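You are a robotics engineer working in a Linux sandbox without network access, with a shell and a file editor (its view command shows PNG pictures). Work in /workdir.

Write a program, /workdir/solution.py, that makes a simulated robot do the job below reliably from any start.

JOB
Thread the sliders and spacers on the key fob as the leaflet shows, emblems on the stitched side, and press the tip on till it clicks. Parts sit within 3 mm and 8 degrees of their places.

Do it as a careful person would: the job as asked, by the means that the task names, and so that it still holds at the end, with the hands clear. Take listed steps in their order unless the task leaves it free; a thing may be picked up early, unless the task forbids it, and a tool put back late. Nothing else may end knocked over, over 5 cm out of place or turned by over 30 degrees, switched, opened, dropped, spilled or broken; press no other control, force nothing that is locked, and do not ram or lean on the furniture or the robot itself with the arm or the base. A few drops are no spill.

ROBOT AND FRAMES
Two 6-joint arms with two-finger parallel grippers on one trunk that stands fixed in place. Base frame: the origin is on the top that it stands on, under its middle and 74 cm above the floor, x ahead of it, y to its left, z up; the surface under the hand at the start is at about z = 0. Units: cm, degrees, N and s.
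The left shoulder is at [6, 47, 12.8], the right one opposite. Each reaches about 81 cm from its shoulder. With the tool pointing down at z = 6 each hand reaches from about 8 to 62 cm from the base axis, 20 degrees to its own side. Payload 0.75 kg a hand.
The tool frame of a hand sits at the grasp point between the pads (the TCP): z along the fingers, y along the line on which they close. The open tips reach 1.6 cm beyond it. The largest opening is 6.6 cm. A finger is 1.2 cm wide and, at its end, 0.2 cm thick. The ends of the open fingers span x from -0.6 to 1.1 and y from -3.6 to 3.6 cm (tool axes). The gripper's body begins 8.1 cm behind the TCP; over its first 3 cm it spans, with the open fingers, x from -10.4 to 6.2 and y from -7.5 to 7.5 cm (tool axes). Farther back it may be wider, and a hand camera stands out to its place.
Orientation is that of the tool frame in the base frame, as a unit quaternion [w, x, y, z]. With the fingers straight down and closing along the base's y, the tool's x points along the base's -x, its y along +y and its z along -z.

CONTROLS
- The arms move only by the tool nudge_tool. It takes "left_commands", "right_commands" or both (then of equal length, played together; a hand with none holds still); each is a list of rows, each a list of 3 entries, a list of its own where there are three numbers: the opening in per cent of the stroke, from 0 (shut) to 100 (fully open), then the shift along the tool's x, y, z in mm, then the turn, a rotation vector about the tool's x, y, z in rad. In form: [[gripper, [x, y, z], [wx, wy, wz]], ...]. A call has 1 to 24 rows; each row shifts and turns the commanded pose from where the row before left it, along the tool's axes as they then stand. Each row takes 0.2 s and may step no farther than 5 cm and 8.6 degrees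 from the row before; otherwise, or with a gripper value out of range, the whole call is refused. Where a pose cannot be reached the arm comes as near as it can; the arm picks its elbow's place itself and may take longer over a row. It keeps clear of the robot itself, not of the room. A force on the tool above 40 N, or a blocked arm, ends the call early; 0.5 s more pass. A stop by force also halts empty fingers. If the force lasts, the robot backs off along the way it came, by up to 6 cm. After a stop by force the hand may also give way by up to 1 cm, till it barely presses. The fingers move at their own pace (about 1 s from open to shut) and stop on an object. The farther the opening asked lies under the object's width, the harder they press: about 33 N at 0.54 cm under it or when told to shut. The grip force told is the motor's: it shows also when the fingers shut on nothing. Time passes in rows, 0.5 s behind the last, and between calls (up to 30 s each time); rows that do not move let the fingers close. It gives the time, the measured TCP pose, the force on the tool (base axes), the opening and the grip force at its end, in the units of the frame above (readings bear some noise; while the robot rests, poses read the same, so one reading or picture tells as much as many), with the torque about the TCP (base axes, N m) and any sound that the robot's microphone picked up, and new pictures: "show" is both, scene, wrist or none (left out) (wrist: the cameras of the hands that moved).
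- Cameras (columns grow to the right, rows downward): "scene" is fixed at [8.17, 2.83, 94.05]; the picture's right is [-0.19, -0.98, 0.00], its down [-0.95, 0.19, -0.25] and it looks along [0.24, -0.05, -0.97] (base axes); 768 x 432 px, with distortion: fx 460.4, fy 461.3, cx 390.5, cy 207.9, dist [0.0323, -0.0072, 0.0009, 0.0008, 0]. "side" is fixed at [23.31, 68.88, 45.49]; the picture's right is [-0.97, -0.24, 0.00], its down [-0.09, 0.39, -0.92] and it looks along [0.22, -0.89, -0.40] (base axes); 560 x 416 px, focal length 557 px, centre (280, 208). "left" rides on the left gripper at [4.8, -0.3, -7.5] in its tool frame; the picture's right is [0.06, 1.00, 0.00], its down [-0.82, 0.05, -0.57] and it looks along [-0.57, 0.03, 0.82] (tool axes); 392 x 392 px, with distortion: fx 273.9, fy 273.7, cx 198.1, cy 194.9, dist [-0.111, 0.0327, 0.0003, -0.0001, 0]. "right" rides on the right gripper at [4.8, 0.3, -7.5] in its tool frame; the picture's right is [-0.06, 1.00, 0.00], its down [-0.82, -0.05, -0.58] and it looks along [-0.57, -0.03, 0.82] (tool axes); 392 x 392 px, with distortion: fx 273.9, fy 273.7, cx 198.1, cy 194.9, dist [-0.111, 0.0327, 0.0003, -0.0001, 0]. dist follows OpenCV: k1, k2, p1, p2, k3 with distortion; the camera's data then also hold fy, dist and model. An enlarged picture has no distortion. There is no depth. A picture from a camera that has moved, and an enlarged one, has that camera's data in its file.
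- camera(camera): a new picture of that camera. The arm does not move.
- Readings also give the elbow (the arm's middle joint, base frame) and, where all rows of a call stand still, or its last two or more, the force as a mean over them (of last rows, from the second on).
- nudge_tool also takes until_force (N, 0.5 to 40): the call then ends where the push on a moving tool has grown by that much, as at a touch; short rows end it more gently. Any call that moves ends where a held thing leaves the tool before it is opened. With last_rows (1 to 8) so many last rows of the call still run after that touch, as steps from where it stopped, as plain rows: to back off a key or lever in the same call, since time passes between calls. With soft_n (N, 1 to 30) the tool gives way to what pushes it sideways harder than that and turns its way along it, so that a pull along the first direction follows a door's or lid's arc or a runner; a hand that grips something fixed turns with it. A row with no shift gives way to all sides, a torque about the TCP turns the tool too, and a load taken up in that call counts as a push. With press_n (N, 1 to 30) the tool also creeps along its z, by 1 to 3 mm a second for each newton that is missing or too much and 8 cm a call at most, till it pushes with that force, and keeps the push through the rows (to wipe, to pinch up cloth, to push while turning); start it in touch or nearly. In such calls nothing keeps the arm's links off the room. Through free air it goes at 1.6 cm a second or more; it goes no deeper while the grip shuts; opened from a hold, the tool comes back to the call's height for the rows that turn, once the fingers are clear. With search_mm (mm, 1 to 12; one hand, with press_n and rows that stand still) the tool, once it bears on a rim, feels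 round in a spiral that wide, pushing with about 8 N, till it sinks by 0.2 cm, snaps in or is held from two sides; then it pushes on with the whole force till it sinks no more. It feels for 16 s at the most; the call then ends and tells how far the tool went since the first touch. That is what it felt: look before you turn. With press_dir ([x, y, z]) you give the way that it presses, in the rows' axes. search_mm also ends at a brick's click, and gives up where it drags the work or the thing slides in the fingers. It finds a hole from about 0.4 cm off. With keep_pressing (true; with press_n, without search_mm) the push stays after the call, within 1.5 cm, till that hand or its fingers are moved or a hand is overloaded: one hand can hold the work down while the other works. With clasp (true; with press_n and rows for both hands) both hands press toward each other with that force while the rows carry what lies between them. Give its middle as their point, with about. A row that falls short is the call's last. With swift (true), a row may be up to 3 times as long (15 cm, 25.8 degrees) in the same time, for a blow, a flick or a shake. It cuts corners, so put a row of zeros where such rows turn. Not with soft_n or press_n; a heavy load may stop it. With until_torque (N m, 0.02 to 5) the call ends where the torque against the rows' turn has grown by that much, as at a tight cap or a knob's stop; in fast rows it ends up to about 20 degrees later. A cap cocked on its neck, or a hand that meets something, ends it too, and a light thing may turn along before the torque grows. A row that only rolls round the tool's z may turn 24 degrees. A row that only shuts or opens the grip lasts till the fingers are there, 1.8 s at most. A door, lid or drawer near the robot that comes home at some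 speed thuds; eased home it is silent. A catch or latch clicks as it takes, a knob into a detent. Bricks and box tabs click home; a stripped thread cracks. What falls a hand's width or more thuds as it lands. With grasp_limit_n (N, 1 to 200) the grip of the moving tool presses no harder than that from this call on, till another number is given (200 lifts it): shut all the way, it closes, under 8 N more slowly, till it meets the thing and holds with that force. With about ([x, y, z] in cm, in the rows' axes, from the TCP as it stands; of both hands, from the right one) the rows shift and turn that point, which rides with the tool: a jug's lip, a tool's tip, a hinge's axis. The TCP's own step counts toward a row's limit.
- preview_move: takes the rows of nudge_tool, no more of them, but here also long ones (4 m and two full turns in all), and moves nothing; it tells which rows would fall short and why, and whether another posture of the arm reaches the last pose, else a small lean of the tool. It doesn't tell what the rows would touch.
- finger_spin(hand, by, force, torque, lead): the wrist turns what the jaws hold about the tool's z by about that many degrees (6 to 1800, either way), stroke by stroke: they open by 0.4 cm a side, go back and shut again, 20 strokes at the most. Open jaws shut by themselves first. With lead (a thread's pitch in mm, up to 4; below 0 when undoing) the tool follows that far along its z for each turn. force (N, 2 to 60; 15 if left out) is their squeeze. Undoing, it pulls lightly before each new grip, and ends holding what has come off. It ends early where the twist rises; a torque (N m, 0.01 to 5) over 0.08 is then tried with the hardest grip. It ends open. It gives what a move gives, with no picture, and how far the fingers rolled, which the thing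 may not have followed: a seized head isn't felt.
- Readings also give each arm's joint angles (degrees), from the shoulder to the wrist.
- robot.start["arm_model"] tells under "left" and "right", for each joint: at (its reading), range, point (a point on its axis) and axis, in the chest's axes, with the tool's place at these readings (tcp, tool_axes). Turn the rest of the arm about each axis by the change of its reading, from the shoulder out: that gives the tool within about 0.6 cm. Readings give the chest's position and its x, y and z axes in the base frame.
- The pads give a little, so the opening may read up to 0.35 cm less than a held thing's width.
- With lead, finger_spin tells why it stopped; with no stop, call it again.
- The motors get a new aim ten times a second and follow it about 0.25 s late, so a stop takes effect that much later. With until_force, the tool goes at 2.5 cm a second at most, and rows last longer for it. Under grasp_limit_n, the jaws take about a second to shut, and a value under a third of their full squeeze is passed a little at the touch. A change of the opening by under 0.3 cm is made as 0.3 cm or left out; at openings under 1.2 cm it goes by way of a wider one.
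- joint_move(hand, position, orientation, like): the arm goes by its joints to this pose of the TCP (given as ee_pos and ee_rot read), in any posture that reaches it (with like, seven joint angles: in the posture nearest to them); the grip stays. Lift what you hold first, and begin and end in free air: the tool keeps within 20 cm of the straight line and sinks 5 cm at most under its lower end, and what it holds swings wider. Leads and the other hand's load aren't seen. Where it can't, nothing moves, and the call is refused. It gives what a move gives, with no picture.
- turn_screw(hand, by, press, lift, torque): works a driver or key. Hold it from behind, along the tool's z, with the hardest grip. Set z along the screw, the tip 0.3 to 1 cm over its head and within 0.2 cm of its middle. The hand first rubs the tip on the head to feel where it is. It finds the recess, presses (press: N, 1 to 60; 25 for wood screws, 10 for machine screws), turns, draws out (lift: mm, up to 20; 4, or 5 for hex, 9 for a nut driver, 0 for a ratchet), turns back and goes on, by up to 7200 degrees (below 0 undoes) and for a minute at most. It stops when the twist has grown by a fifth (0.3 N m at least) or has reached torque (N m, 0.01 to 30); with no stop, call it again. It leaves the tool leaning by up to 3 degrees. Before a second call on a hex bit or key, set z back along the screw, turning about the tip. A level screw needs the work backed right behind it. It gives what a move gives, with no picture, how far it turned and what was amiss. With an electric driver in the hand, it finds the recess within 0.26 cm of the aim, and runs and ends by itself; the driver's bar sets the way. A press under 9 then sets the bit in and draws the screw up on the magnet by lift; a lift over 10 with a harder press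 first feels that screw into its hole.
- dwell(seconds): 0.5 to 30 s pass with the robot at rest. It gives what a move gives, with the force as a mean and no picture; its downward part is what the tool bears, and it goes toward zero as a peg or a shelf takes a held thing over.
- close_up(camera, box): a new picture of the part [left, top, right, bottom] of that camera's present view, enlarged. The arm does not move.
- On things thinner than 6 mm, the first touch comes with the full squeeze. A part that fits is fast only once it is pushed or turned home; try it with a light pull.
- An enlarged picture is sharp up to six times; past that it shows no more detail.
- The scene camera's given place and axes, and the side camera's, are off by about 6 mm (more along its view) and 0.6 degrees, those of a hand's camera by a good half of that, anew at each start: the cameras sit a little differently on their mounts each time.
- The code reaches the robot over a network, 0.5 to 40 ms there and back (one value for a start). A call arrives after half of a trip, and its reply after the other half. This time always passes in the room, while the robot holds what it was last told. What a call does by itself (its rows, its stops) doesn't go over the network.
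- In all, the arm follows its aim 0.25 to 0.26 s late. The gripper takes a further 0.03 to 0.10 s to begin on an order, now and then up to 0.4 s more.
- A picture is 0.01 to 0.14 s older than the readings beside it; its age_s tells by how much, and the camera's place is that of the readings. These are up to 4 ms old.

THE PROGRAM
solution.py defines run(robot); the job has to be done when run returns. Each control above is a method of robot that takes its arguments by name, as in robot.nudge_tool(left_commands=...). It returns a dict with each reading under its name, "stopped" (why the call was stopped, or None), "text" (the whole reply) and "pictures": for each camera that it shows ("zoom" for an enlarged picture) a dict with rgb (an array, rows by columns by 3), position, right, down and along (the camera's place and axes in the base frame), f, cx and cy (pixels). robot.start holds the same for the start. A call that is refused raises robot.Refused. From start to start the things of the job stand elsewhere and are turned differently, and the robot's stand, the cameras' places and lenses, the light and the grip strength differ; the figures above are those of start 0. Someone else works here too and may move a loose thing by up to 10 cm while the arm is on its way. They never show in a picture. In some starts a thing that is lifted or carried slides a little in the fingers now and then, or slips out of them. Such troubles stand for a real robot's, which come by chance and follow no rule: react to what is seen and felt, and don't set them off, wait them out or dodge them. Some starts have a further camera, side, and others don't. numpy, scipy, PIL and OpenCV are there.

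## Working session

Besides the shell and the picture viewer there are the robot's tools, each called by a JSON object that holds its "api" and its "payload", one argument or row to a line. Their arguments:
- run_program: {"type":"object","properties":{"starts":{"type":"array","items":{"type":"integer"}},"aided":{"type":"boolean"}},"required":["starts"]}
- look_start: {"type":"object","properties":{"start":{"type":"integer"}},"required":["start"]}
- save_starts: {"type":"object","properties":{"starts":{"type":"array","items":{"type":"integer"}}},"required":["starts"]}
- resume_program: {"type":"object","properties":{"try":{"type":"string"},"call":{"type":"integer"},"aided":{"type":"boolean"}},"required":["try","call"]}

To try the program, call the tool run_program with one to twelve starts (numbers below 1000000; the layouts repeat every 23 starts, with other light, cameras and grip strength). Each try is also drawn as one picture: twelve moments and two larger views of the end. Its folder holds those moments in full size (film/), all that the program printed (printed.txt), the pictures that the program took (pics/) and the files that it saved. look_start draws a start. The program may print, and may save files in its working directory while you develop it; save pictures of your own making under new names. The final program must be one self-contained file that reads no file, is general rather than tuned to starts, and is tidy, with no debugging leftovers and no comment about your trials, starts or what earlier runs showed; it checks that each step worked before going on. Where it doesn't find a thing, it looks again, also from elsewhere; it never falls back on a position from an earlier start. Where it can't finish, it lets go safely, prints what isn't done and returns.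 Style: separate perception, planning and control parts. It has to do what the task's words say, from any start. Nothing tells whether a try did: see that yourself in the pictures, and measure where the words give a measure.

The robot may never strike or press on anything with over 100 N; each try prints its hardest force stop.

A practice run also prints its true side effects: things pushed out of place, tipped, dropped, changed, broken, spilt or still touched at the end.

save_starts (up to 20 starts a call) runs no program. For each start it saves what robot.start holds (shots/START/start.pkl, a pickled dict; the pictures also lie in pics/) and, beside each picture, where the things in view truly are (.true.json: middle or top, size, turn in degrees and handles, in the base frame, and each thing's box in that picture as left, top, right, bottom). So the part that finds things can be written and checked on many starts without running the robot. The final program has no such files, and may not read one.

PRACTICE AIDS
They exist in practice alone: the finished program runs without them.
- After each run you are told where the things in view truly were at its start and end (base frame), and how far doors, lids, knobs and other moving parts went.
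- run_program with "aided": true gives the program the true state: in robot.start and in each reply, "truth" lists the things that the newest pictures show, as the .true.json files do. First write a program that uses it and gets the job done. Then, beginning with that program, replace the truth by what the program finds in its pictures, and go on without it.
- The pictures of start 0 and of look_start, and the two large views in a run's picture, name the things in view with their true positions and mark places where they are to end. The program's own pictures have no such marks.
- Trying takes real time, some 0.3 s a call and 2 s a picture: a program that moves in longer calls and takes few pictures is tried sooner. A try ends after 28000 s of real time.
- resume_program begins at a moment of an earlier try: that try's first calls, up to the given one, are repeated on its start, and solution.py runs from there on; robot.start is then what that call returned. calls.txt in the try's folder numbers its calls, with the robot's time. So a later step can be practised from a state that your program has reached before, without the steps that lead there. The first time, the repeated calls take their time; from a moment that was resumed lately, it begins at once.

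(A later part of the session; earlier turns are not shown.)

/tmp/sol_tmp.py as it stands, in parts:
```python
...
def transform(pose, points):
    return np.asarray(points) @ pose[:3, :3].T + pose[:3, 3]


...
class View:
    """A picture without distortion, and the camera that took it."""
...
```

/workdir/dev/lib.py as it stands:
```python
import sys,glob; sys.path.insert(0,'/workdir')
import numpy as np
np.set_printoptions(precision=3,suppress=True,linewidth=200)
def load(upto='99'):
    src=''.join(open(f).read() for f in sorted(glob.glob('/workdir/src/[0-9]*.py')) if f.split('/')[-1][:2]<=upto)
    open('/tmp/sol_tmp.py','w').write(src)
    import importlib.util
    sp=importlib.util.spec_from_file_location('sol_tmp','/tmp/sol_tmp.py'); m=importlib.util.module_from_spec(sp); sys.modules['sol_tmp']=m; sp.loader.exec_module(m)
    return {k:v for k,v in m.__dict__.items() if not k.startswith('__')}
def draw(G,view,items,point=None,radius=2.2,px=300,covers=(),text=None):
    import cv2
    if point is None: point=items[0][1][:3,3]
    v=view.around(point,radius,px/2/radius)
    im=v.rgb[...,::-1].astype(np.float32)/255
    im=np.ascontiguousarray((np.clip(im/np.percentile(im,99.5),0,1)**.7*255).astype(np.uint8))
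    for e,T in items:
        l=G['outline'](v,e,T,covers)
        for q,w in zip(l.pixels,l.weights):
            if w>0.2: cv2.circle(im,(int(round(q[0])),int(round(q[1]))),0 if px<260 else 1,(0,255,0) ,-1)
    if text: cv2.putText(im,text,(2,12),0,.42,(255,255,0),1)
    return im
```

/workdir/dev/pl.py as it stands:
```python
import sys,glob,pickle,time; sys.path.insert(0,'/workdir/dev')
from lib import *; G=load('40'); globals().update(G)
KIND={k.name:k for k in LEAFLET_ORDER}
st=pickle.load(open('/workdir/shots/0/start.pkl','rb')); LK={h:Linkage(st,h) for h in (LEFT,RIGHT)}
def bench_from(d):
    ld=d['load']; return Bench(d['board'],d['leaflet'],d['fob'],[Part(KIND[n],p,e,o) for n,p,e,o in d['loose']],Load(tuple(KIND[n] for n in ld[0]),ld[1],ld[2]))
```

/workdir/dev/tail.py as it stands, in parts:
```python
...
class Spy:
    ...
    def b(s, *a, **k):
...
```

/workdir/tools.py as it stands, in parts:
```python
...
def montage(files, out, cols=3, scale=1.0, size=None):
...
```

{"api": "run_program", "payload": {
  "starts": [300,302,304,306,308,310,312,314],
  "aided": true
}}

```text
start 300: the program ran to its end; ended at 1812 s after 1206 calls; force stops 1, the hardest at 40 N; side effects: none; picture: runs/022_start300/film.png
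truly, at the start (base frame, cm): slider key fob middle [32.7, 3.7, 2.0], turned 90.0 degrees; blue slider middle [36.8, -13.2, 2.0], turned 38.0 degrees; brass spacer middle [49.3, -9.5, 2.0], turned 56.0 degrees; white slider middle [49.3, 19.1, 2.0], turned -88.0 degrees; brass spacer middle [42.8, -8.2, 2.0], turned -105.0 degrees; red slider middle [43.9, 6.5, 2.0], turned -70.0 degrees; brass spacer middle [32.8, 19.3, 2.0], turned 120.0 degrees; yellow slider middle [46.7, 11.1, 2.0], turned 7.0 degrees; brass spacer middle [45.3, 1.9, 2.0], turned -99.0 degrees; green slider middle [26.8, 27.6, 2.0], turned -36.0 degrees; silver strap tip middle [29.2, -14.9, 2.0], turned -90.0 degrees; key fob board middle [35.7, 2.2, 0.7], turned -90.0 degrees; key fob leaflet middle [65.8, -2.3, 13.3], turned -93.0 degrees
truly, at the end (base frame, cm): slider key fob middle [34.0, 5.2, 2.3], turned -88.0 degrees; blue slider middle [33.9, 7.0, 2.1], turned 93.0 degrees; brass spacer middle [34.0, 5.9, 2.2], turned 93.0 degrees; white slider middle [34.0, 4.8, 2.3], turned -87.0 degrees; brass spacer middle [34.0, 3.7, 2.3], turned -87.0 degrees; red slider middle [34.1, 2.6, 2.4], turned -87.0 degrees; brass spacer middle [29.4, -4.0, 2.0], turned -3.0 degrees; yellow slider middle [34.4, -2.5, 2.0], turned -92.0 degrees; brass spacer middle [34.1, 1.5, 2.5], turned -87.0 degrees; green slider middle [39.6, -4.8, 2.0], turned 90.0 degrees; silver strap tip middle [29.2, -14.9, 2.0], turned -90.0 degrees; yellow duster middle [31.2, 55.9, 2.3], its own corners [[42.1, 58.5, 0.2], [32.7, 56.9, 0.1], [23.5, 46.8, 0.1], [33.2, 58.8, 6.2]], 20% lying open
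[200] Looking again, as the silver tip is not where it was.
[316] Looking again, as the brass spacer is not in the hand as it should be.
[466] Looking again, as the fob is no longer held.
[486] Looking again, as the fob is no longer held.
[622] Looking again, as the brass spacer is not in the hand as it should be.
[781] Looking again, as the brass spacer is not in the hand as it should be.
[853] Looking again, as the brass spacer is not where it was.
[931] Looking again, as the fob is not where it was.
[1083] Looking again, as the brass spacer is not in sight.
[1244] Looking again, as the fob is not where it was.
[1298] Looking again, as the right camera does not find the fob.
[1365] Looking again, as the yellow slider is not where it was.
[1440] Looking again, as the brass spacer was not grasped.
[1528] Looking again, as a move ended early (stopped in row 1 (left hand): the force on the tool passed its limit at 40 N (the readings are from after the stop); the commanded pose is now the measured one).
[1694] Looking again, as the yellow slider was not grasped.
[1805] Looking again, as the brass spacer is not where it was.
[1812] Not done: yellow slider, brass spacer, green slider, silver tip
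[1812] threaded 6 sim 1812.2 cpu 462 real 2994 looks 204 calls 1206

start 302: the program ran to its end; ended at 1303 s after 959 calls; force stops 0; side effects: none; picture: runs/022_start302/film.png
truly, at the start (base frame, cm): slider key fob middle [32.5, 3.0, 2.0], turned 90.0 degrees; blue slider middle [41.6, 7.1, 2.0], turned 125.0 degrees; brass spacer middle [46.4, 14.8, 2.0], turned 104.0 degrees; white slider middle [45.6, 18.5, 2.0], turned 127.0 degrees; brass spacer middle [51.2, 2.5, 0.6], turned 73.0 degrees; red slider middle [38.6, -5.9, 2.0], turned 111.0 degrees; brass spacer middle [30.4, 19.0, 2.0], turned -102.0 degrees; yellow slider middle [37.2, 18.1, 2.0], turned 152.0 degrees; brass spacer middle [38.3, -15.6, 2.0], turned -56.0 degrees; green slider middle [35.8, 30.4, 2.0], turned -80.0 degrees; silver strap tip middle [29.0, -15.5, 2.0], turned -90.0 degrees; key fob board middle [35.5, 1.5, 0.7], turned -90.0 degrees; key fob leaflet middle [65.8, 1.1, 13.3], turned -92.0 degrees
truly, at the end (base frame, cm): slider key fob middle [40.8, 6.4, 2.0], turned -111.0 degrees; blue slider middle [40.5, 8.2, 2.0], turned 98.0 degrees; brass spacer middle [41.3, 2.7, 2.0], turned 98.0 degrees; white slider middle [40.8, 6.0, 2.0], turned 98.0 degrees; brass spacer middle [40.7, 7.1, 2.0], turned 98.0 degrees; red slider middle [41.1, 3.8, 2.0], turned 98.0 degrees; brass spacer middle [41.0, 4.9, 2.0], turned -82.0 degrees; yellow slider middle [41.4, 1.7, 2.0], turned 98.0 degrees; brass spacer middle [41.6, 0.6, 2.7], turned -82.0 degrees; green slider middle [41.7, -0.5, 2.0], turned -82.0 degrees; silver strap tip middle [41.9, -2.4, 2.0], turned -32.0 degrees; yellow duster middle [31.2, 55.9, 2.3], its own corners [[42.1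, 58.5, 0.2], [32.7, 56.8, 0.1], [23.5, 46.8, 0.1], [33.3, 58.8, 6.2]], 20% lying open
[260] Looking again, as the fob is not where it was.
[503] Looking again, as the brass spacer is not in the hand as it should be.
[684] Looking again, as the fob is no longer held.
[703] Looking again, as the fob is no longer held.
[765] Looking again, as the white slider is not where it was.
[947] Looking again, as the brass spacer is not in the hand as it should be.
[996] Looking again, as a move ended early (stopped in row 3 (left hand): the held thing left the tool; the commanded pose is now the measured one).
[999] Looking again, as the fob is no longer held.
[1151] Looking again, as the brass spacer is not in the hand as it should be.
[1302] Done: all parts are on the fob, and the tip has clicked.
[1302] threaded 10 sim 1302.2 cpu 335 real 2312 looks 158 calls 959

start 304: the program ran to its end; ended at 1696 s after 1202 calls; force stops 1, the hardest at 46 N; side effects: none; picture: runs/022_start304/film.png
truly, at the start (base frame, cm): slider key fob middle [32.5, -7.0, 2.0], turned 90.0 degrees; blue slider middle [45.2, -23.7, 2.0], turned 17.0 degrees; brass spacer middle [51.2, 11.3, 0.4], turned -166.0 degrees; white slider middle [42.1, -19.0, 2.0], turned -68.0 degrees; brass spacer middle [50.6, 2.2, 0.6], turned 176.0 degrees; red slider middle [37.5, -26.4, 2.0], turned 165.0 degrees; brass spacer middle [34.6, 12.7, 2.0], turned 147.0 degrees; yellow slider middle [51.2, -11.6, 0.6], turned -44.0 degrees; brass spacer middle [41.5, -11.6, 2.0], turned -64.0 degrees; green slider middle [34.2, 18.6, 2.0], turned -93.0 degrees; silver strap tip middle [29.0, -25.5, 2.0], turned -90.0 degrees; key fob board middle [35.5, -8.5, 0.7], turned -90.0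 degrees; key fob leaflet middle [66.9, -9.3, 13.3], turned -90.0 degrees; yellow duster middle [31.2, 45.9, 2.3], its own corners [[42.1, 48.5, 0.2], [32.7, 46.9, 0.1], [23.5, 36.8, 0.1], [33.2, 48.8, 6.2]], 20% lying open
truly, at the end (base frame, cm): slider key fob middle [31.0, 6.3, 2.0], turned 90.0 degrees; blue slider middle [31.1, 1.7, 2.0], turned 90.0 degrees; brass spacer middle [26.0, -20.5, 2.0], turned -180.0 degrees; white slider middle [31.1, -0.6, 2.0], turned -90.0 degrees; brass spacer middle [19.2, -47.7, 0.4], turned -155.0 degrees; red slider middle [37.5, -26.4, 2.0], turned 165.0 degrees; brass spacer middle [31.1, 0.6, 2.0], turned 90.0 degrees; yellow slider middle [36.6, -3.6, 2.0], turned -30.0 degrees; brass spacer middle [41.5, -11.8, 2.0], turned -64.0 degrees; green slider middle [24.3, -7.4, 2.0], turned -90.0 degrees; silver strap tip middle [29.0, -25.5, 2.0], turned -90.0 degrees; yellow duster middle [31.2, 45.9, 2.3], its own corners [[42.1, 48.5, 0.2], [32.7, 46.9, 0.1], [23.5, 36.8, 0.1], [33.2, 48.8, 6.2]], 20% lying open; rolled hide middle [71.0, 51.5, 17.0], turned 130.0 degrees
[95] Looking again, as the brass spacer is not where it was.
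[364] Looking again, as the brass spacer was not grasped.
[445] Looking again, as a move ended early (stopped in row 1 (right hand): the force on the tool passed its limit at 46 N (the readings are from after the stop); the commanded pose is now the measured one).
[553] Looking again, as the brass spacer is not in the hand as it should be.
[718] Looking again, as the brass spacer is not in sight.
[960] Looking again, as the fob is no longer held.
[981] Looking again, as the fob is no longer held.
[1026] Looking again, as the white slider is not where it was.
[1079] Looking again, as the white slider cannot be grasped.
[1221] Looking again, as the brass spacer is not in sight.
[1361] Looking again, as the brass spacer is not in sight.
[1451] Looking again, as the white slider was not grasped.
[1501] Looking again, as the white slider is not where it was.
[1554] Looking again, as the white slider is not where it was.
[1604] Looking again, as the white slider is not where it was.
[1687] Looking again, as the white slider is not where it was.
[1696] Not done: white slider, brass spacer, red slider, brass spacer, yellow slider, brass spacer, green slider, silver tip
[1696] threaded 2 sim 1696.3 cpu 450 real 2616 looks 221 calls 1202

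start 306: the program ran to its end; ended at 959 s after 662 calls; force stops 4, the hardest at 49 N; side effects: none; picture: runs/022_start306/film.png
truly, at the start (base frame, cm): slider key fob middle [30.8, 3.7, 2.0], turned 89.0 degrees; blue slider middle [42.8, 5.3, 2.0], turned -136.0 degrees; brass spacer middle [45.2, -1.2, 2.0], turned -61.0 degrees; white slider middle [37.8, -9.2, 2.0], turned 157.0 degrees; brass spacer middle [45.3, -16.6, 2.0], turned 123.0 degrees; red slider middle [42.4, -5.6, 2.0], turned 63.0 degrees; brass spacer middle [31.9, 17.5, 2.0], turned 94.0 degrees; yellow slider middle [36.2, 0.9, 2.0], turned -35.0 degrees; brass spacer middle [47.5, 5.3, 2.0], turned -176.0 degrees; green slider middle [34.9, 31.7, 2.0], turned -126.0 degrees; silver strap tip middle [27.0, -14.7, 2.0], turned -91.0 degrees; key fob board middle [33.8, 2.2, 0.7], turned -91.0 degrees; key fob leaflet middle [66.9, -0.9, 13.3], turned -90.0 degrees
truly, at the end (base frame, cm): slider key fob middle [30.8, 3.5, 2.0], turned 90.0 degrees; blue slider middle [30.8, -1.1, 2.0], turned -90.0 degrees; brass spacer middle [45.2, -1.2, 2.0], turned -61.0 degrees; white slider middle [30.8, -3.3, 2.0], turned -90.0 degrees; brass spacer middle [45.3, -16.5, 2.0], turned 122.0 degrees; red slider middle [42.4, -5.6, 2.0], turned 63.0 degrees; brass spacer middle [30.8, -2.2, 2.0], turned 90.0 degrees; yellow slider middle [22.3, -1.2, 2.0], turned -62.0 degrees; brass spacer middle [24.3, -11.6, 2.0], turned 148.0 degrees; green slider middle [39.8, 2.6, 2.0], turned -92.0 degrees; silver strap tip middle [27.0, -14.7, 2.0], turned -91.0 degrees; yellow duster middle [31.2, 55.9, 2.3], its own corners [[42.1, 58.5, 0.2], [32.7, 56.9, 0.1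], [23.5, 46.8, 0.1], [33.2, 58.8, 6.2]], 20% lying open
[268] Looking again, as the brass spacer is not where it was.
[374] Looking again, as the brass spacer is not in the hand as it should be.
[552] Looking again, as the fob is no longer held.
[575] Looking again, as the fob is no longer held.
[614] Looking again, as a move ended early (stopped in row 2 (right hand): the force on the tool passed its limit at 40 N (the readings are from after the stop); the commanded pose is now the measured one).
[655] Looking again, as the white slider is not where it was.
[697] Looking again, as the white slider is not where it was.
[737] Looking again, as the white slider is not where it was.
[783] Looking again, as a move ended early (stopped in row 2 (right hand): the force on the tool passed its limit at 48 N (the readings are from after the stop); the commanded pose is now the measured one).
[826] Looking again, as the white slider is not where it was.
[866] Looking again, as the white slider is not where it was.
[908] Looking again, as a move ended early (stopped in row 2 (right hand): the force on the tool passed its limit at 49 N (the readings are from after the stop); the commanded pose is now the measured one).
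[952] Looking again, as a move ended early (stopped in row 3 (right hand): the force on the tool passed its limit at 46 N (the readings are from after the stop); the commanded pose is now the measured one).
[959] Not done: white slider, brass spacer, red slider, brass spacer, yellow slider, brass spacer, green slider, silver tip
[959] threaded 2 sim 959.4 cpu 311 real 1705 looks 104 calls 662

start 308: the program ran to its end; ended at 970 s after 708 calls; force stops 0; side effects: none; picture: runs/022_start308/film.png
truly, at the start (base frame, cm): slider key fob middle [32.6, 6.8, 2.0], turned 91.0 degrees; blue slider middle [47.1, 1.5, 2.0], turned 163.0 degrees; brass spacer middle [45.0, 12.6, 2.0], turned 67.0 degrees; white slider middle [36.9, 0.1, 2.0], turned 74.0 degrees; brass spacer middle [50.8, 16.0, 0.4], turned -82.0 degrees; red slider middle [43.0, -15.1, 2.0], turned 21.0 degrees; brass spacer middle [32.9, 32.1, 2.0], turned 104.0 degrees; yellow slider middle [43.4, -1.2, 2.0], turned 111.0 degrees; brass spacer middle [42.6, -10.7, 2.0], turned -141.0 degrees; green slider middle [25.2, 30.5, 2.0], turned 46.0 degrees; silver strap tip middle [29.5, -11.9, 2.0], turned -89.0 degrees; key fob board middle [35.6, 5.3, 0.7], turned -89.0 degrees; key fob leaflet middle [63.6, 4.1, 13.3], turned -89.0 degrees; yellow duster middle [31.2, 60.9, 2.3], its own corners [[42.1, 63.5, 0.2], [32.7, 61.8, 0.1], [23.5, 51.8, 0.1], [33.3, 63.8, 6.2]], 20% lying open
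truly, at the end (base frame, cm): slider key fob middle [32.8, 6.6, 2.0], turned 91.0 degrees; blue slider middle [32.9, 2.0, 2.0], turned -89.0 degrees; brass spacer middle [24.1, 1.3, 2.0], turned 4.0 degrees; white slider middle [33.0, -0.3, 2.0], turned 91.0 degrees; brass spacer middle [25.0, -12.0, 2.0], turned -30.0 degrees; red slider middle [43.0, -15.1, 2.0], turned 21.0 degrees; brass spacer middle [24.6, -6.0, 2.0], turned 0.0 degrees; yellow slider middle [43.4, -1.2, 2.0], turned 111.0 degrees; brass spacer middle [33.0, 0.8, 2.0], turned -89.0 degrees; green slider middle [39.6, 0.3, 2.0], turned -60.0 degrees; silver strap tip middle [29.5, -11.9, 2.0], turned -89.0 degrees; yellow duster middle [31.2, 60.9, 2.3], its own corners [[42.1, 63.5, 0.2], [32.7, 61.8, 0.1], [23.5, 51.8, 0.1], [33.3, 63.8, 6.2]], 20% lying open
[428] Looking again, as the brass spacer is not in the hand as it should be.
[592] Looking again, as the fob is no longer held.
[615] Looking again, as the fob is no longer held.
[648] Looking again, as the white slider is not where it was.
[687] Looking again, as the white slider is not where it was.
[728] Looking again, as the white slider is not where it was.
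[768] Looking again, as the white slider is not where it was.
[808] Looking again, as the white slider is not where it was.
[848] Looking again, as the white slider is not where it was.
[885] Looking again, as the white slider is not where it was.
[924] Looking again, as the white slider is not where it was.
[964] Looking again, as the white slider is not where it was.
[970] Not done: white slider, brass spacer, red slider, brass spacer, yellow slider, brass spacer, green slider, silver tip
[970] threaded 2 sim 970.3 cpu 290 real 1679 looks 107 calls 708

start 310: the program ran to its end; ended at 1082 s after 770 calls; force stops 1, the hardest at 48 N; side effects: none; picture: runs/022_start310/film.png
truly, at the start (base frame, cm): slider key fob middle [32.5, -2.0, 2.0], turned 90.0 degrees; blue slider middle [37.9, -10.7, 2.0], turned -153.0 degrees; brass spacer middle [41.7, 5.1, 2.0], turned -107.0 degrees; white slider middle [51.3, -8.3, 0.6], turned 57.0 degrees; brass spacer middle [40.0, -0.1, 2.0], turned -148.0 degrees; red slider middle [51.4, 2.1, 0.6], turned 29.0 degrees; brass spacer middle [34.3, 22.6, 2.0], turned 97.0 degrees; yellow slider middle [39.5, 9.4, 2.0], turned 178.0 degrees; brass spacer middle [45.7, -17.3, 2.0], turned 71.0 degrees; green slider middle [25.3, 13.6, 2.0], turned 116.0 degrees; silver strap tip middle [29.0, -20.5, 2.0], turned -90.0 degrees; key fob board middle [35.5, -3.5, 0.7], turned -90.0 degrees; key fob leaflet middle [65.6, 7.6, 13.3], turned -84.0 degrees
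truly, at the end (base frame, cm): slider key fob middle [32.1, 4.9, 2.0], turned -36.0 degrees; blue slider middle [32.0, 6.7, 2.0], turned -84.0 degrees; brass spacer middle [32.6, -1.0, 2.7], turned -84.0 degrees; white slider middle [32.2, 4.5, 2.0], turned 96.0 degrees; brass spacer middle [32.3, 3.4, 2.0], turned -84.0 degrees; red slider middle [32.4, 2.3, 2.0], turned 96.0 degrees; brass spacer middle [32.5, 1.2, 2.0], turned -84.0 degrees; yellow slider middle [32.6, 0.1, 2.0], turned 96.0 degrees; brass spacer middle [32.1, 5.6, 2.0], turned 96.0 degrees; green slider middle [32.8, -2.0, 2.0], turned -84.0 degrees; silver strap tip middle [33.0, -3.9, 2.0], turned -114.0 degrees; yellow duster middle [31.2, 50.9, 2.3], its own corners [[42.1, 53.5, 0.2], [32.7, 51.9, 0.1], [23.5, 41.8, 0.1], [33.2, 53.8, 6.2]], 20% lying open
[100] Looking again, as the red slider is not where it was.
[176] Looking again, as a move ended early (stopped in row 1 (left hand): the force on the tool passed its limit at 48 N (the readings are from after the stop); the commanded pose is now the measured one).
[420] Looking again, as the brass spacer is not in the hand as it should be.
[567] Looking again, as the fob is no longer held.
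[589] Looking again, as the fob is no longer held.
[758] Looking again, as the brass spacer is not in the hand as it should be.
[922] Looking again, as the brass spacer is not in the hand as it should be.
[1082] Done: all parts are on the fob, and the tip has clicked.
[1082] threaded 10 sim 1082.1 cpu 306 real 1940 looks 121 calls 770

start 312: the program ran to its end; ended at 1396 s after 923 calls; force stops 0; side effects: none; picture: runs/022_start312/film.png
truly, at the start (base frame, cm): slider key fob middle [32.5, 3.0, 2.0], turned 90.0 degrees; blue slider middle [38.2, -3.1, 2.0], turned -53.0 degrees; brass spacer middle [49.4, 7.2, 2.0], turned -170.0 degrees; white slider middle [39.2, -12.9, 2.0], turned -140.0 degrees; brass spacer middle [50.7, -15.9, 1.2], turned -90.0 degrees; red slider middle [51.0, -12.6, 0.6], turned 18.0 degrees; brass spacer middle [28.2, 22.9, 2.0], turned -11.0 degrees; yellow slider middle [42.4, -4.1, 2.0], turned 125.0 degrees; brass spacer middle [45.5, -19.8, 2.0], turned -52.0 degrees; green slider middle [28.9, 28.8, 2.0], turned 110.0 degrees; silver strap tip middle [29.0, -15.5, 2.0], turned -90.0 degrees; key fob board middle [35.5, 1.5, 0.7], turned -90.0 degrees; key fob leaflet middle [65.5, -6.4, 13.3], turned -96.0 degrees
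truly, at the end (base frame, cm): slider key fob middle [32.8, 2.2, 2.0], turned -135.0 degrees; blue slider middle [32.7, 3.9, 2.0], turned -88.0 degrees; brass spacer middle [33.0, -1.6, 2.0], turned -88.0 degrees; white slider middle [32.8, 1.7, 2.0], turned -88.0 degrees; brass spacer middle [32.9, 0.6, 2.0], turned -88.0 degrees; red slider middle [32.9, -0.5, 2.0], turned 92.0 degrees; brass spacer middle [32.8, 2.8, 2.0], turned -88.0 degrees; yellow slider middle [33.0, -2.7, 2.0], turned 93.0 degrees; brass spacer middle [33.1, -3.8, 2.0], turned -87.0 degrees; green slider middle [33.1, -4.9, 2.0], turned -87.0 degrees; silver strap tip middle [33.2, -6.7, 2.0], turned -43.0 degrees; yellow duster middle [31.2, 55.9, 2.3], its own corners [[42.1, 58.5, 0.2], [32.7, 56.9, 0.1], [23.5, 46.8, 0.1], [33.2, 58.8, 6.2]], 20% lying open
[166] Looking again, as the brass spacer is not where it was.
[620] Looking again, as the brass spacer is not in the hand as it should be.
[817] Looking again, as the fob is no longer held.
[838] Looking again, as the fob is no longer held.
[981] Looking again, as the brass spacer is not in the hand as it should be.
[1146] Looking again, as the brass spacer is not in the hand as it should be.
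[1395] Done: all parts are on the fob, and the tip has clicked.
[1395] threaded 10 sim 1395.1 cpu 355 real 2409 looks 166 calls 923

start 314: the program ran to its end; ended at 1123 s after 814 calls; force stops 0; side effects: none; picture: runs/022_start314/film.png
truly, at the start (base frame, cm): slider key fob middle [32.5, -7.0, 2.0], turned 90.0 degrees; blue slider middle [37.0, -30.4, 2.0], turned 162.0 degrees; brass spacer middle [37.5, 2.7, 2.0], turned -5.0 degrees; white slider middle [40.4, -16.0, 2.0], turned 167.0 degrees; brass spacer middle [38.0, -11.3, 2.0], turned 163.0 degrees; red slider middle [50.4, -29.4, 1.2], turned -91.0 degrees; brass spacer middle [30.0, 17.8, 2.0], turned -169.0 degrees; yellow slider middle [46.3, -11.8, 2.0], turned -179.0 degrees; brass spacer middle [45.5, -6.5, 2.0], turned -89.0 degrees; green slider middle [36.8, 13.7, 2.0], turned -32.0 degrees; silver strap tip middle [29.0, -25.5, 2.0], turned -90.0 degrees; key fob board middle [35.5, -8.5, 0.7], turned -90.0 degrees; yellow duster middle [31.2, 45.9, 2.3], its own corners [[42.1, 48.5, 0.2], [32.7, 46.8, 0.1], [23.5, 36.8, 0.1], [33.3, 48.8, 6.2]], 20% lying open; key fob leaflet middle [65.6, -5.4, 13.3], turned -91.0 degrees
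truly, at the end (base frame, cm): slider key fob middle [34.0, 4.1, 2.0], turned -62.0 degrees; blue slider middle [33.9, 5.9, 2.0], turned -89.0 degrees; brass spacer middle [33.9, 4.8, 2.0], turned -89.0 degrees; white slider middle [34.0, 3.7, 2.0], turned 91.0 degrees; brass spacer middle [34.1, -1.9, 2.0], turned -89.0 degrees; red slider middle [34.0, 1.4, 2.0], turned -89.0 degrees; brass spacer middle [34.0, 0.3, 2.0], turned -89.0 degrees; yellow slider middle [34.0, -0.8, 2.0], turned -89.0 degrees; brass spacer middle [34.0, 2.6, 2.0], turned -89.0 degrees; green slider middle [34.1, -3.0, 2.0], turned -89.0 degrees; silver strap tip middle [34.2, -4.8, 2.0], turned -109.0 degrees; yellow duster middle [31.2, 45.9, 2.3], its own corners [[42.1, 48.5, 0.2], [32.7, 46.8, 0.1], [23.5, 36.8, 0.1], [33.3, 48.8, 6.2]], 20% lying open
[141] Looking again, as the red slider is not where it was.
[202] Looking again, as the red slider is not where it was.
[364] Looking again, as the brass spacer is not in the hand as it should be.
[540] Looking again, as the fob is no longer held.
[558] Looking again, as the fob is no longer held.
[703] Looking again, as the brass spacer is not in the hand as it should be.
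[895] Looking again, as the brass spacer is not in the hand as it should be.
[1122] Done: all parts are on the fob, and the tip has clicked.
[1122] threaded 10 sim 1122.4 cpu 332 real 2150 looks 130 calls 814
```

```bash
cd /workdir; ev(){ awk -F'[][ ]' -v a=$2 -v b=$3 '$2>=a && $2<=b' runs/$1/events.txt | grep -v "settle\|learn\|ADV\|LOOK \|track" | cut -c1-170; }; ev 022_start308 555 690 | grep -v "\]    \(blue\|brass\|red\|yellow\|green\|silver\) s[lp]\|silver tip \["; echo; ev 022_start306 545 620 | grep -v "\]    \(blue\|brass\|red\|yellow\|green\|silver\) s[lp]\|silver tip \["
```

```text
[561 L68 c410]   CHECK 1.2
[561 L69 c411]    load 3 bare 1.25 gap 0.0 merit 19.4 share 0.89 slid 0.0
[561 L69 c411]    load 2 bare 1.8 gap 0.8 merit 14.9 share 0.85 slid 0.0
[561 L69 c411]   CHECKED bare 1.25 gap 0.0 fob z 3.69
[561 L69 c411] APPROACH right lean 28 open 3.7 cost 0.2 brass spacer [23.55  1.27  1.94]
[573 L70 c415]    sight brass spacer merit 12.5 share 0.99 [ 1.51 -1.23  0.11] [-0.6  0.1  0.8] reach 1.4
[573 L70 c415] APPROACH right lean 28 open 3.7 cost 0.2 brass spacer [25.11  0.04  1.95]
[576 L71 c419]    sight brass spacer merit 13.7 share 0.99 [-0.01  0.01 -0.02] [-1.1  0.1 -1.3] reach 1.4
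[576 L71 c419] TAKE right lean 28 open 3.7 cost 0.2 brass spacer [25.11  0.04  1.95]
[580 L71 c423]    close 2.3 2.26 25.3
[582 L71 c424] FAULT drop fob
[584 L71 c426] THREAD
[592 L72 c430]   BACK OFF
[592 L72 c431] PRINT Looking again, as the fob is no longer held.
[592 L72 c431] SURVEY
[592 L72 c431] SET_DOWN right
[606 L72 c441] FREE_FOB
[615 L72 c446] PRINT Looking again, as the fob is no longer held.
[615 L72 c446] SURVEY
[620 L72 c464]    find fob 0.83
[620 L72 c464]    load 3 bare 2.65 gap 0 merit 14.0 share 0.73 slid 0.0
[620 L72 c464]    load 2 bare 2.65 gap 0.15 merit 24.3 share 0.88 slid 0.0
[620 L72 c464]    load 4 bare 1.25 gap 0 merit 18.1 share 0.78 slid 0.0
[620 L72 c464]   load 2 fob [32.52 -2.18  1.99] 92.2 board [35.26  5.41  0.67]
[620 L72 c464] SEARCH_PARTS
[640 L73 c467] LAY_OUT white slider right 45>-34 [ 24.21 -25.47   0.55] [26.75 -1.85  2.1 ]
[640 L73 c467] APPROACH right lean 45 open 3.7 cost 2.5 white slider [ 24.21 -25.47   0.55]
[648 L74 c470]    sight white slider merit -0.3 share 0.0 [ 0.13  3.28 -0.  ] [ 0.  -0.  -1.3] reach 2.0
[648 L75 c471]    sight white slider merit -1.4 share 0.42 [0.17 0.19 1.4 ] [-1.  -1.  -0.5] reach 2.0
[648 L75 c471] PRINT Looking again, as the white slider is not where it was.
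[648 L75 c471] SURVEY
[655 L75 c490]    find fob 0.87
[655 L75 c490]    load 2 bare 2.65 gap 0.15 merit 24.2 share 0.87 slid 0.0
[655 L75 c490]    load 1 bare 3.6 gap 0.0 merit 21.9 share 0.84 slid 0.0
[655 L75 c490]    load 3 bare 2.65 gap 0 merit 14.0 share 0.73 slid 0.0
[655 L75 c490]   load 2 fob [32.52 -2.2   1.98] 92.2 board [35.26  5.41  0.68]
[655 L75 c490] SEARCH_PARTS
[655 L75 c490] CALIBRATE right
[674 L76 c493] bench from above 0.84 [ 1.35 -1.08  0.03] [-0.5 -0.1 -0.1]
[681 L77 c496] LAY_OUT white slider right 42>42 [ 22.54 -23.91   0.55] [26.75 -1.86  1.95]
[681 L77 c496] APPROACH right lean 42 open 3.7 cost 5.7 white slider [ 22.54 -23.91   0.55]
[687 L78 c499]    sight white slider merit -1.1 share 0.57 [ 3.09 -0.78  0.69] [  6.2 -22.2 -87.6] reach 2.0
[687 L79 c500]    sight white slider merit 1.2 share 0.73 [ 2.39 -0.97  0.47] [ 63.9 -59.3  72.7] reach 2.0
[687 L79 c500] PRINT Looking again, as the white slider is not where it was.
[687 L79 c500] SURVEY

[547 L71 c394] THREAD
[551 L72 c398]   BACK OFF
[552 L72 c399] PRINT Looking again, as the fob is no longer held.
[552 L72 c399] SURVEY
[552 L72 c399] SET_DOWN right
[564 L72 c409] FREE_FOB
[575 L72 c415] PRINT Looking again, as the fob is no longer held.
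[575 L72 c415] SURVEY
[580 L72 c429]    find fob 0.88
[580 L72 c429]    load 3 bare 2.73 gap 0 merit 15.4 share 0.75 slid 0.0
[580 L72 c429]    load 2 bare 2.73 gap 0.05 merit 22.8 share 0.86 slid 0.0
[580 L72 c429]    load 4 bare 1.33 gap 0 merit 17.0 share 0.77 slid 0.0
[580 L72 c429]   load 2 fob [30.62 -7.32  1.94] 90.5 board [33.57  0.33  0.7 ]
[580 L72 c429] SEARCH_PARTS
[599 L73 c432] LAY_OUT white slider right -20>-20 [ 22.09 -30.03   0.55] [24.77 -8.62  1.95]
[599 L73 c432] APPROACH right lean -20 open 3.7 cost 4.3 white slider [ 22.09 -30.03   0.55]
[606 L74 c435]    sight white slider merit 2.5 share 0.76 [-0.3  -0.17 -0.11] [-3.  -0.   0.5] reach 2.0
[606 L74 c435]    emblem -0.19
[606 L74 c435] LAY_OUT white slider right -34>45 [ 21.81 -30.16   0.55] [24.77 -8.62  2.1 ]
[606 L74 c435] APPROACH right lean -34 open 3.7 cost 3.7 white slider [ 21.81 -30.16   0.55]
[611 L75 c439]    sight white slider merit 2.6 share 0.63 [-0.01  0.09 -0.15] [0. 0. 0.] reach 1.4
[611 L75 c439]    emblem 0.2
[611 L75 c439] TAKE right lean -34 open 3.7 cost 3.7 white slider [ 21.81 -30.15   0.55]
[614 L75 c441] STOPPED stopped in row 2 (right hand): the force on the tool passed its limit at 40 N (the readings are from after the stop); the commanded pose is now the
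[614 L75 c441] PRINT Looking again, as a move ended early (stopped in row 2 (right hand): the force on the tool passed its limit at 40 N (the readings are from after the 
[614 L75 c441] SURVEY
[620 L75 c456]    find fob 0.86
[620 L75 c456]    load 2 bare 2.73 gap 0.05 merit 23.0 share 0.86 slid 0.0
[620 L75 c456]    load 1 bare 3.58 gap 0.0 merit 20.5 share 0.83 slid 0.0
[620 L75 c456]    load 3 bare 2.75 gap 0 merit 15.1 share 0.75 slid 0.0
[620 L75 c456]   load 2 fob [30.63 -7.33  1.94] 90.4 board [33.57  0.33  0.7 ]
[620 L75 c456] SEARCH_PARTS
[620 L75 c456] CALIBRATE right
```

```bash
cd /workdir/dev; cat > sv.py <<'E'
from pl import *
sys.path.insert(0,'/workdir'); from tools import montage
def survey(run,i=None,t=None):
    S=pickle.load(open(f'/workdir/runs/{run}/log.pkl','rb'))['surveys']
    s=S[i] if t is None else min(S,key=lambda s:abs(s['t']-t))
    v=s['view']; return View(cv2.imdecode(v[0],1),*v[1:]),bench_from(s['bench']),s
if __name__=='__main__':
    ims=[]
    for a in sys.argv[1:]:
        run,t=a.split(':')[:2]; v,b,s=survey(run,t=float(t))
        c=transform(b.fob,8*X) if a.count(':')==1 else np.r_[[float(x) for x in a.split(':')[2].split(',')],1.5]
        ims.append(draw(G,v,[],c,11,640,text=a))
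    montage(ims,'/workdir/v/a.png',2)
E
python3 sv.py 022_start308:620 022_start306:580 022_start304:990 022_start306:580:22,-30
```

```text
(no output)
```

View /workdir/v/a.png

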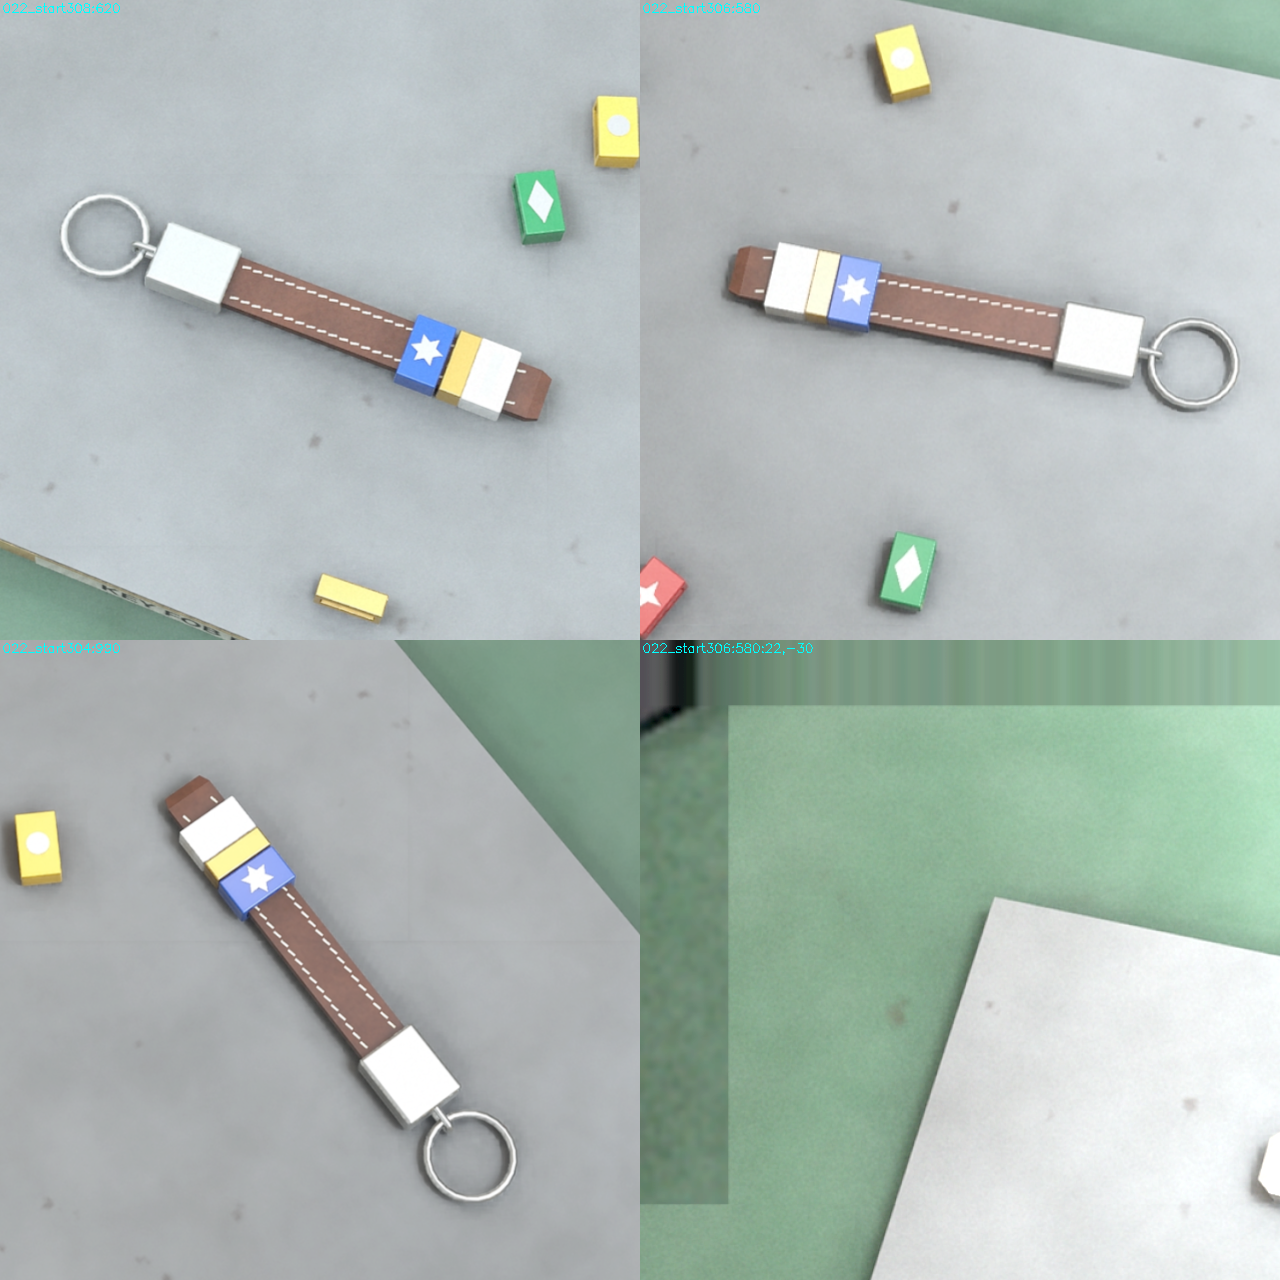

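```bash
cd /workdir; cat > dev/ev.sh <<'E'
#!/bin/sh
awk -F'[][ ]' -v a=$2 -v b=$3 '$2>=a && $2<=b' /workdir/runs/$1/events.txt | grep -v "${4:-settle\|ADV\|LOOK \|track}" | grep -v "\]    \(blue\|brass\|white\|red\|yellow\|green\|silver\) [a-z]* \[" | cut -c1-165
E
chmod +x dev/ev.sh; dev/ev.sh 022_start310 0 177 | tail -42; echo; dev/ev.sh 022_start304 335 450 | tail -40
```

```text
[18 L3 c23] SEARCH_PARTS
[18 L3 c23] CALIBRATE right
[40 L4 c28] bench from above 0.86 [-0.53  0.47  0.16] [-0.5 -1.3  1. ]
[40 L4 c28]    learn r moved hand [ 0.96 -0.56 -0.1 ] [ 0.4  1.2 -0.9] thing [-0.01  0.    0.  ] [-0.  -0.   0.1] err [ 0.96 -0.56 -0.1 ] [ 0.4  1.2 -0.9]
[40 L4 c28] FAULT calibration
[91 L12 c54] LAY_OUT red slider right 18>18 [34.82 -1.52  1.95] [ 27.63 -10.64   1.95]
[91 L12 c54] APPROACH right lean 18 open 3.3 cost 6.5 red slider [34.82 -1.52  1.95]
[96 L13 c57]    sight red slider merit 1.5 share 0.68 [0.05 1.14 0.02] [-1.2 -1.7  4.2] reach 2.0
[96 L13 c57]    emblem -0.15
[96 L13 c57]    learn r moved hand [ 0.01 -0.09 -0.07] [0.  0.4 0. ] thing [0.04 1.06 0.  ] [-0.  -0.   3.3] err [ 2.55 -1.85  0.14] [ 0.3  1.4 -0.9]
[96 L13 c57] LAY_OUT red slider right 6>6 [34.86 -0.46  1.95] [ 27.63 -10.64   1.95]
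[96 L13 c57] APPROACH right lean 6 open 3.7 cost 6.0 red slider [34.86 -0.46  1.95]
[100 L14 c61]    sight red slider merit 0.3 share 0.59 [-0.09  0.95  0.01] [ 0.4 -4.4  0.7] reach 1.4
[100 L15 c62]    sight red slider merit 0.9 share 0.77 [-0.17  2.15  0.02] [ 1.   7.6 -0.1] reach 2.0
[100 L15 c62] PRINT Looking again, as the red slider is not where it was.
[100 L15 c62] SURVEY
[110 L15 c78]    find fob 0.93
[110 L15 c78]    load 0 bare 11.5 gap 0.0 merit 25.0 share 0.93 slid 0.0
[110 L15 c78]    load 1 bare -0.05 gap 0.0 merit 21.2 share 0.85 slid 0.05
[110 L15 c78]   load 0 fob [33.61 -3.67  1.98] 93.4 board [36.44 -3.71  0.7 ]
[110 L15 c78] LAY_OUT white slider right -20>-20 [52.23 -8.66  0.55] [27.7  -2.64  1.95]
[110 L15 c78] APPROACH right lean -20 open 2.8 cost 4.6 white slider [52.23 -8.66  0.55]
[133 L16 c83]    sight white slider merit 2.9 share 0.65 [ 1.18 -0.76  0.5 ] [-0.1 -0.1  0.4] reach 1.4
[133 L16 c83]    emblem 0.46
[133 L16 c83]    learn r moved hand [-1.01  0.68 -0.37] [-0.   0.4  0.5] thing [ 0.11 -0.07  0.  ] [0.  0.  0.9] err [ 1.53 -1.19 -0.2 ] [ 0.4  1.7 -0.3]
[133 L16 c83] TAKE right lean -20 open 2.8 cost 4.6 white slider [52.34 -8.73  0.55]
[139 L16 c90]    close 1.4 1.33 33.1
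[141 L17 c92] SET_DOWN right
[152 L18 c101]    sight white slider merit 9.3 share 1.0 [0.18 0.04 0.23] [ 0.4 -0.7  0.4] reach 2.0
[152 L18 c101]    emblem 0.53
[152 L18 c101]    learn r moved hand [-0.06 -0.02 -0.11] [-0.1  0.1  0. ] thing [0.09 0.01 0.  ] [0.  0.  0.4] err [ 1.62 -1.49 -0.24] [-0.1  1.6 -0.4]
[152 L18 c101] LAY_OUT brass spacer left -0>-0 [35.46 22.42  1.95] [25.23  1.39  1.95]
[152 L18 c101] APPROACH left lean -0 open 2.2 cost 0.0 brass spacer [35.46 22.42  1.95]
[161 L18 c105] CALIBRATE left
[167 L19 c108] bench from above 0.77 [-0.57  1.27 -2.3 ] [ 5.1 -0.5 -2.7]
[167 L19 c108]    learn l moved hand [ 0.32 -0.08  1.58] [-5.   0.5  2.6] thing [-0. -0. -0.] [ 0.  -0.  -0.1] err [ 0.32 -0.08  1.58] [-5.   0.5  2.6]
[172 L20 c111]    sight brass spacer merit 7.6 share 0.91 [0.13 0.22 0.08] [-0.1  0.4  0.4] reach 1.4
[172 L20 c111]    learn l moved hand [-0.11 -0.18 -0.08] [-0.1  0.   0.1] thing [0.01 0.03 0.  ] [-0.   0.   0.3] err [ 0.27 -0.32  1.27] [-4.8 -0.   2.6]
[172 L20 c111] TAKE left lean -0 open 2.2 cost 0.0 brass spacer [35.47 22.44  1.95]
[176 L20 c116] STOPPED stopped in row 1 (left hand): the force on the tool passed its limit at 48 N (the readings are from after the stop); the commanded pose is now
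[176 L20 c116] PRINT Looking again, as a move ended early (stopped in row 1 (left hand): the force on the tool passed its limit at 48 N (the readings are from after 
[176 L20 c116] SURVEY

[350 L42 c242]   CHECK 1.24
[350 L43 c243]    load 1 bare 1.24 gap 0.0 merit 17.1 share 0.91 slid 0.0
[350 L43 c243]    load 0 bare 11.5 gap 0.0 merit 11.3 share 0.83 slid 0.0
[350 L43 c243]   CHECKED bare 1.24 gap 0.0 fob z 3.87
[350 L43 c243] APPROACH right lean 28 open 3.7 cost 0.2 brass spacer [ 26.84 -19.23   1.95]
[355 L44 c246]    sight brass spacer merit 6.3 share 0.65 [ 1.28 -0.69  0.05] [-1.3  0.5 -1.4] reach 1.4
[355 L44 c246]    learn r moved hand [-0.94  0.57 -0.08] [0.8 1.1 1.3] thing [ 0.19 -0.07  0.  ] [-0.   0.  -1.2] err [ 1.43 -0.32  0.15] [ 1.3  3.  -0.8]
[355 L44 c246] TAKE right lean 28 open 3.7 cost 0.2 brass spacer [ 27.03 -19.3    1.95]
[361 L44 c253]    close 2.3 0.73 30.5
[364 L44 c255] PRINT Looking again, as the brass spacer was not grasped.
[364 L44 c255] SURVEY
[364 L44 c255] FREE_FOB
[370 L44 c258] SET_DOWN left
[384 L45 c284]    find fob 0.82
[384 L45 c284]    load 1 bare 1.19 gap 0.0 merit 19.9 share 0.83 slid 0.05
[384 L45 c284]    load 0 bare 11.5 gap 0.0 merit 12.3 share 0.74 slid 0.0
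[384 L45 c284]    load 2 bare 1.19 gap 0 merit 13.0 share 0.73 slid 0.05
[384 L45 c284]   load 1 fob [ 32.92 -15.6    1.97] 90.6 board [35.56 -8.09  0.7 ]
[384 L45 c284] LAY_OUT yellow slider right 0>0 [ 51.27 -11.04   0.55] [ 39.38 -15.06   1.95]
[384 L45 c284] APPROACH right lean 0 open 2.4 cost 3.7 yellow slider [ 51.27 -11.04   0.55]
[405 L46 c288]    sight yellow slider merit 2.4 share 0.54 [ 1.56 -0.84 -0.67] [ 0.7  0.4 89.2] reach 1.5
[405 L47 c289]    sight yellow slider merit 13.7 share 0.96 [ 1.64 -1.08  0.14] [0.9 0.6 0. ] reach 2.0
[405 L47 c289]    emblem 0.58
[405 L47 c289]    learn r moved hand [-0.   0.  -0.1] [-0.  -0.1 -0. ] thing [0.02 0.   0.  ] [0. 0. 0.] err [ 1.78 -0.67  0.01] [ 0.9  1.9 -1.3]
[405 L47 c289] HOLD_FOB
[415 L48 c295]    learn l moved hand [-0.    0.   -0.08] [-0.3 -0.1 -0.1] thing [ 0.04 -0.   -0.02] [0.1 0.  0.2] err [-0.45  0.2  -0.61] [ 1.5 -2.  -1.6]
[419 L49 c297]    learn l moved hand [-0.02  0.03 -0.02] [ 0.1 -0.1  0. ] thing [ 0.   -0.03  0.02] [-0.1  0.  -0. ] err [-0.5   0.23 -0.61] [ 1.6 -2.  -1.6]
[424 L49 c300]    close 2.2 2.21 30.0
[427 L50 c304] APPROACH right lean 28 open 3.7 cost 0.2 brass spacer [ 24.32 -13.43   1.94]
[435 L51 c307]    sight brass spacer merit 12.1 share 0.94 [ 1.44 -0.04 -0.55] [ 5.4  1.3 -1.3] reach 1.7
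[435 L51 c307]    learn r moved hand [-0.01  0.    0.34] [-1.  -0.5 -0.1] thing [ 0.03 -0.19 -0.01] [0.1 0.  4.1] err [ 1.84 -0.51  0.52] [-0.3  1.9 -1.1]
[435 L51 c307] APPROACH right lean 28 open 3.7 cost 0.2 brass spacer [ 25.78 -13.74   1.95]
[438 L52 c311]    sight brass spacer merit 10.5 share 0.91 [-0.13  0.03  0.03] [ 4.5  2.  -0.3] reach 1.4
[438 L52 c311]    learn r moved hand [ 0.17 -0.08  0.15] [-0.7 -0.4 -0.2] thing [-0.05  0.02 -0.01] [0.1 0.  0.1] err [ 2.   -0.55  0.67] [-0.8  1.6 -1.3]
[438 L52 c311] TAKE right lean 28 open 3.7 cost 0.2 brass spacer [ 25.73 -13.72   1.95]
[445 L52 c319] STOPPED stopped in row 1 (right hand): the force on the tool passed its limit at 46 N (the readings are from after the stop); the commanded pose is no
[445 L52 c319] PRINT Looking again, as a move ended early (stopped in row 1 (right hand): the force on the tool passed its limit at 46 N (the readings are from after
[445 L52 c319] SURVEY
[445 L52 c319] FREE_FOB
```

```bash
cd /workdir; dev/ev.sh 022_start310 167 215 "ADV" | head -40; cd dev; python3 show.py 022_start310 13,19,20,21 640
```

```text
[167 L19 c108] bench from above 0.77 [-0.57  1.27 -2.3 ] [ 5.1 -0.5 -2.7]
[167 L19 c108]    learn l moved hand [ 0.32 -0.08  1.58] [-5.   0.5  2.6] thing [-0. -0. -0.] [ 0.  -0.  -0.1] err [ 0.32 -0.08  1.58] [-5.   0.5  2.6]
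[172 L20 c111]    sight brass spacer merit 7.6 share 0.91 [0.13 0.22 0.08] [-0.1  0.4  0.4] reach 1.4
[172 L20 c111]    learn l moved hand [-0.11 -0.18 -0.08] [-0.1  0.   0.1] thing [0.01 0.03 0.  ] [-0.   0.   0.3] err [ 0.27 -0.32  1.27] [-4.8 -0.   2.6]
[172 L20 c111] TAKE left lean -0 open 2.2 cost 0.0 brass spacer [35.47 22.44  1.95]
[174 L20 c113]    settle l 1 tries [ 0.    0.06 -0.06]
[176 L20 c116] STOPPED stopped in row 1 (left hand): the force on the tool passed its limit at 48 N (the readings are from after the stop); the commanded pose is now
[176 L20 c116] PRINT Looking again, as a move ended early (stopped in row 1 (left hand): the force on the tool passed its limit at 48 N (the readings are from after 
[176 L20 c116] SURVEY
[180 L20 c131]    find fob 0.93
[180 L20 c131]    load 0 bare 11.5 gap 0.0 merit 24.8 share 0.93 slid 0.0
[180 L20 c131]    load 1 bare -0.05 gap 0.0 merit 20.7 share 0.85 slid 0.05
[180 L20 c131]   load 0 fob [33.61 -3.67  1.98] 93.4 board [36.44 -3.72  0.7 ]
[180 L20 c131] LAY_OUT brass spacer left 12>11 [35.46 22.42  1.94] [25.16 -6.62  1.95]
[180 L20 c131] APPROACH left lean 12 open 3.7 cost 0.0 brass spacer [35.46 22.42  1.94]
[180 L20 c131] CALIBRATE left
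[198 L21 c134] bench from above 0.85 [-0.23 -0.46  1.41] [-2.2 -2.  -0.5]
[198 L21 c134]    learn l moved hand [ 0.62 -0.09 -1.08] [2.2 1.9 0.5] thing [-0.  0.  0.] [-0. -0.  0.] err [ 0.84 -0.32  0.41] [-2.6  2.3  3. ]
[202 L22 c137]    sight brass spacer merit 9.9 share 0.91 [-0.11  0.26 -0.2 ] [ 1.8  0.5 -0.3] reach 1.4
[202 L22 c137]    learn l moved hand [ 0.07 -0.12  0.07] [-0.4 -0.2  0.1] thing [-0.01  0.03 -0.  ] [ 0.1  0.  -0.3] err [ 0.88 -0.45  0.33] [-3.   1.5  3.1]
[202 L22 c137] TAKE left lean 11 open 3.7 cost 0.0 brass spacer [35.45 22.46  1.95]
[204 L22 c139]    settle l 1 tries [ 0.02 -0.04  0.02]
[207 L22 c143]    settle l 3 tries [-0.03  0.01  0.13]
[208 L22 c144]    close 2.3 2.23 33.1
[209 L23 c146]    track 0.97 len 7.2 [0.03 0.01 0.16] [ 0.2  2.3 -0.3] chi 1.2
[209 L23 c146] SET_DOWN left
```

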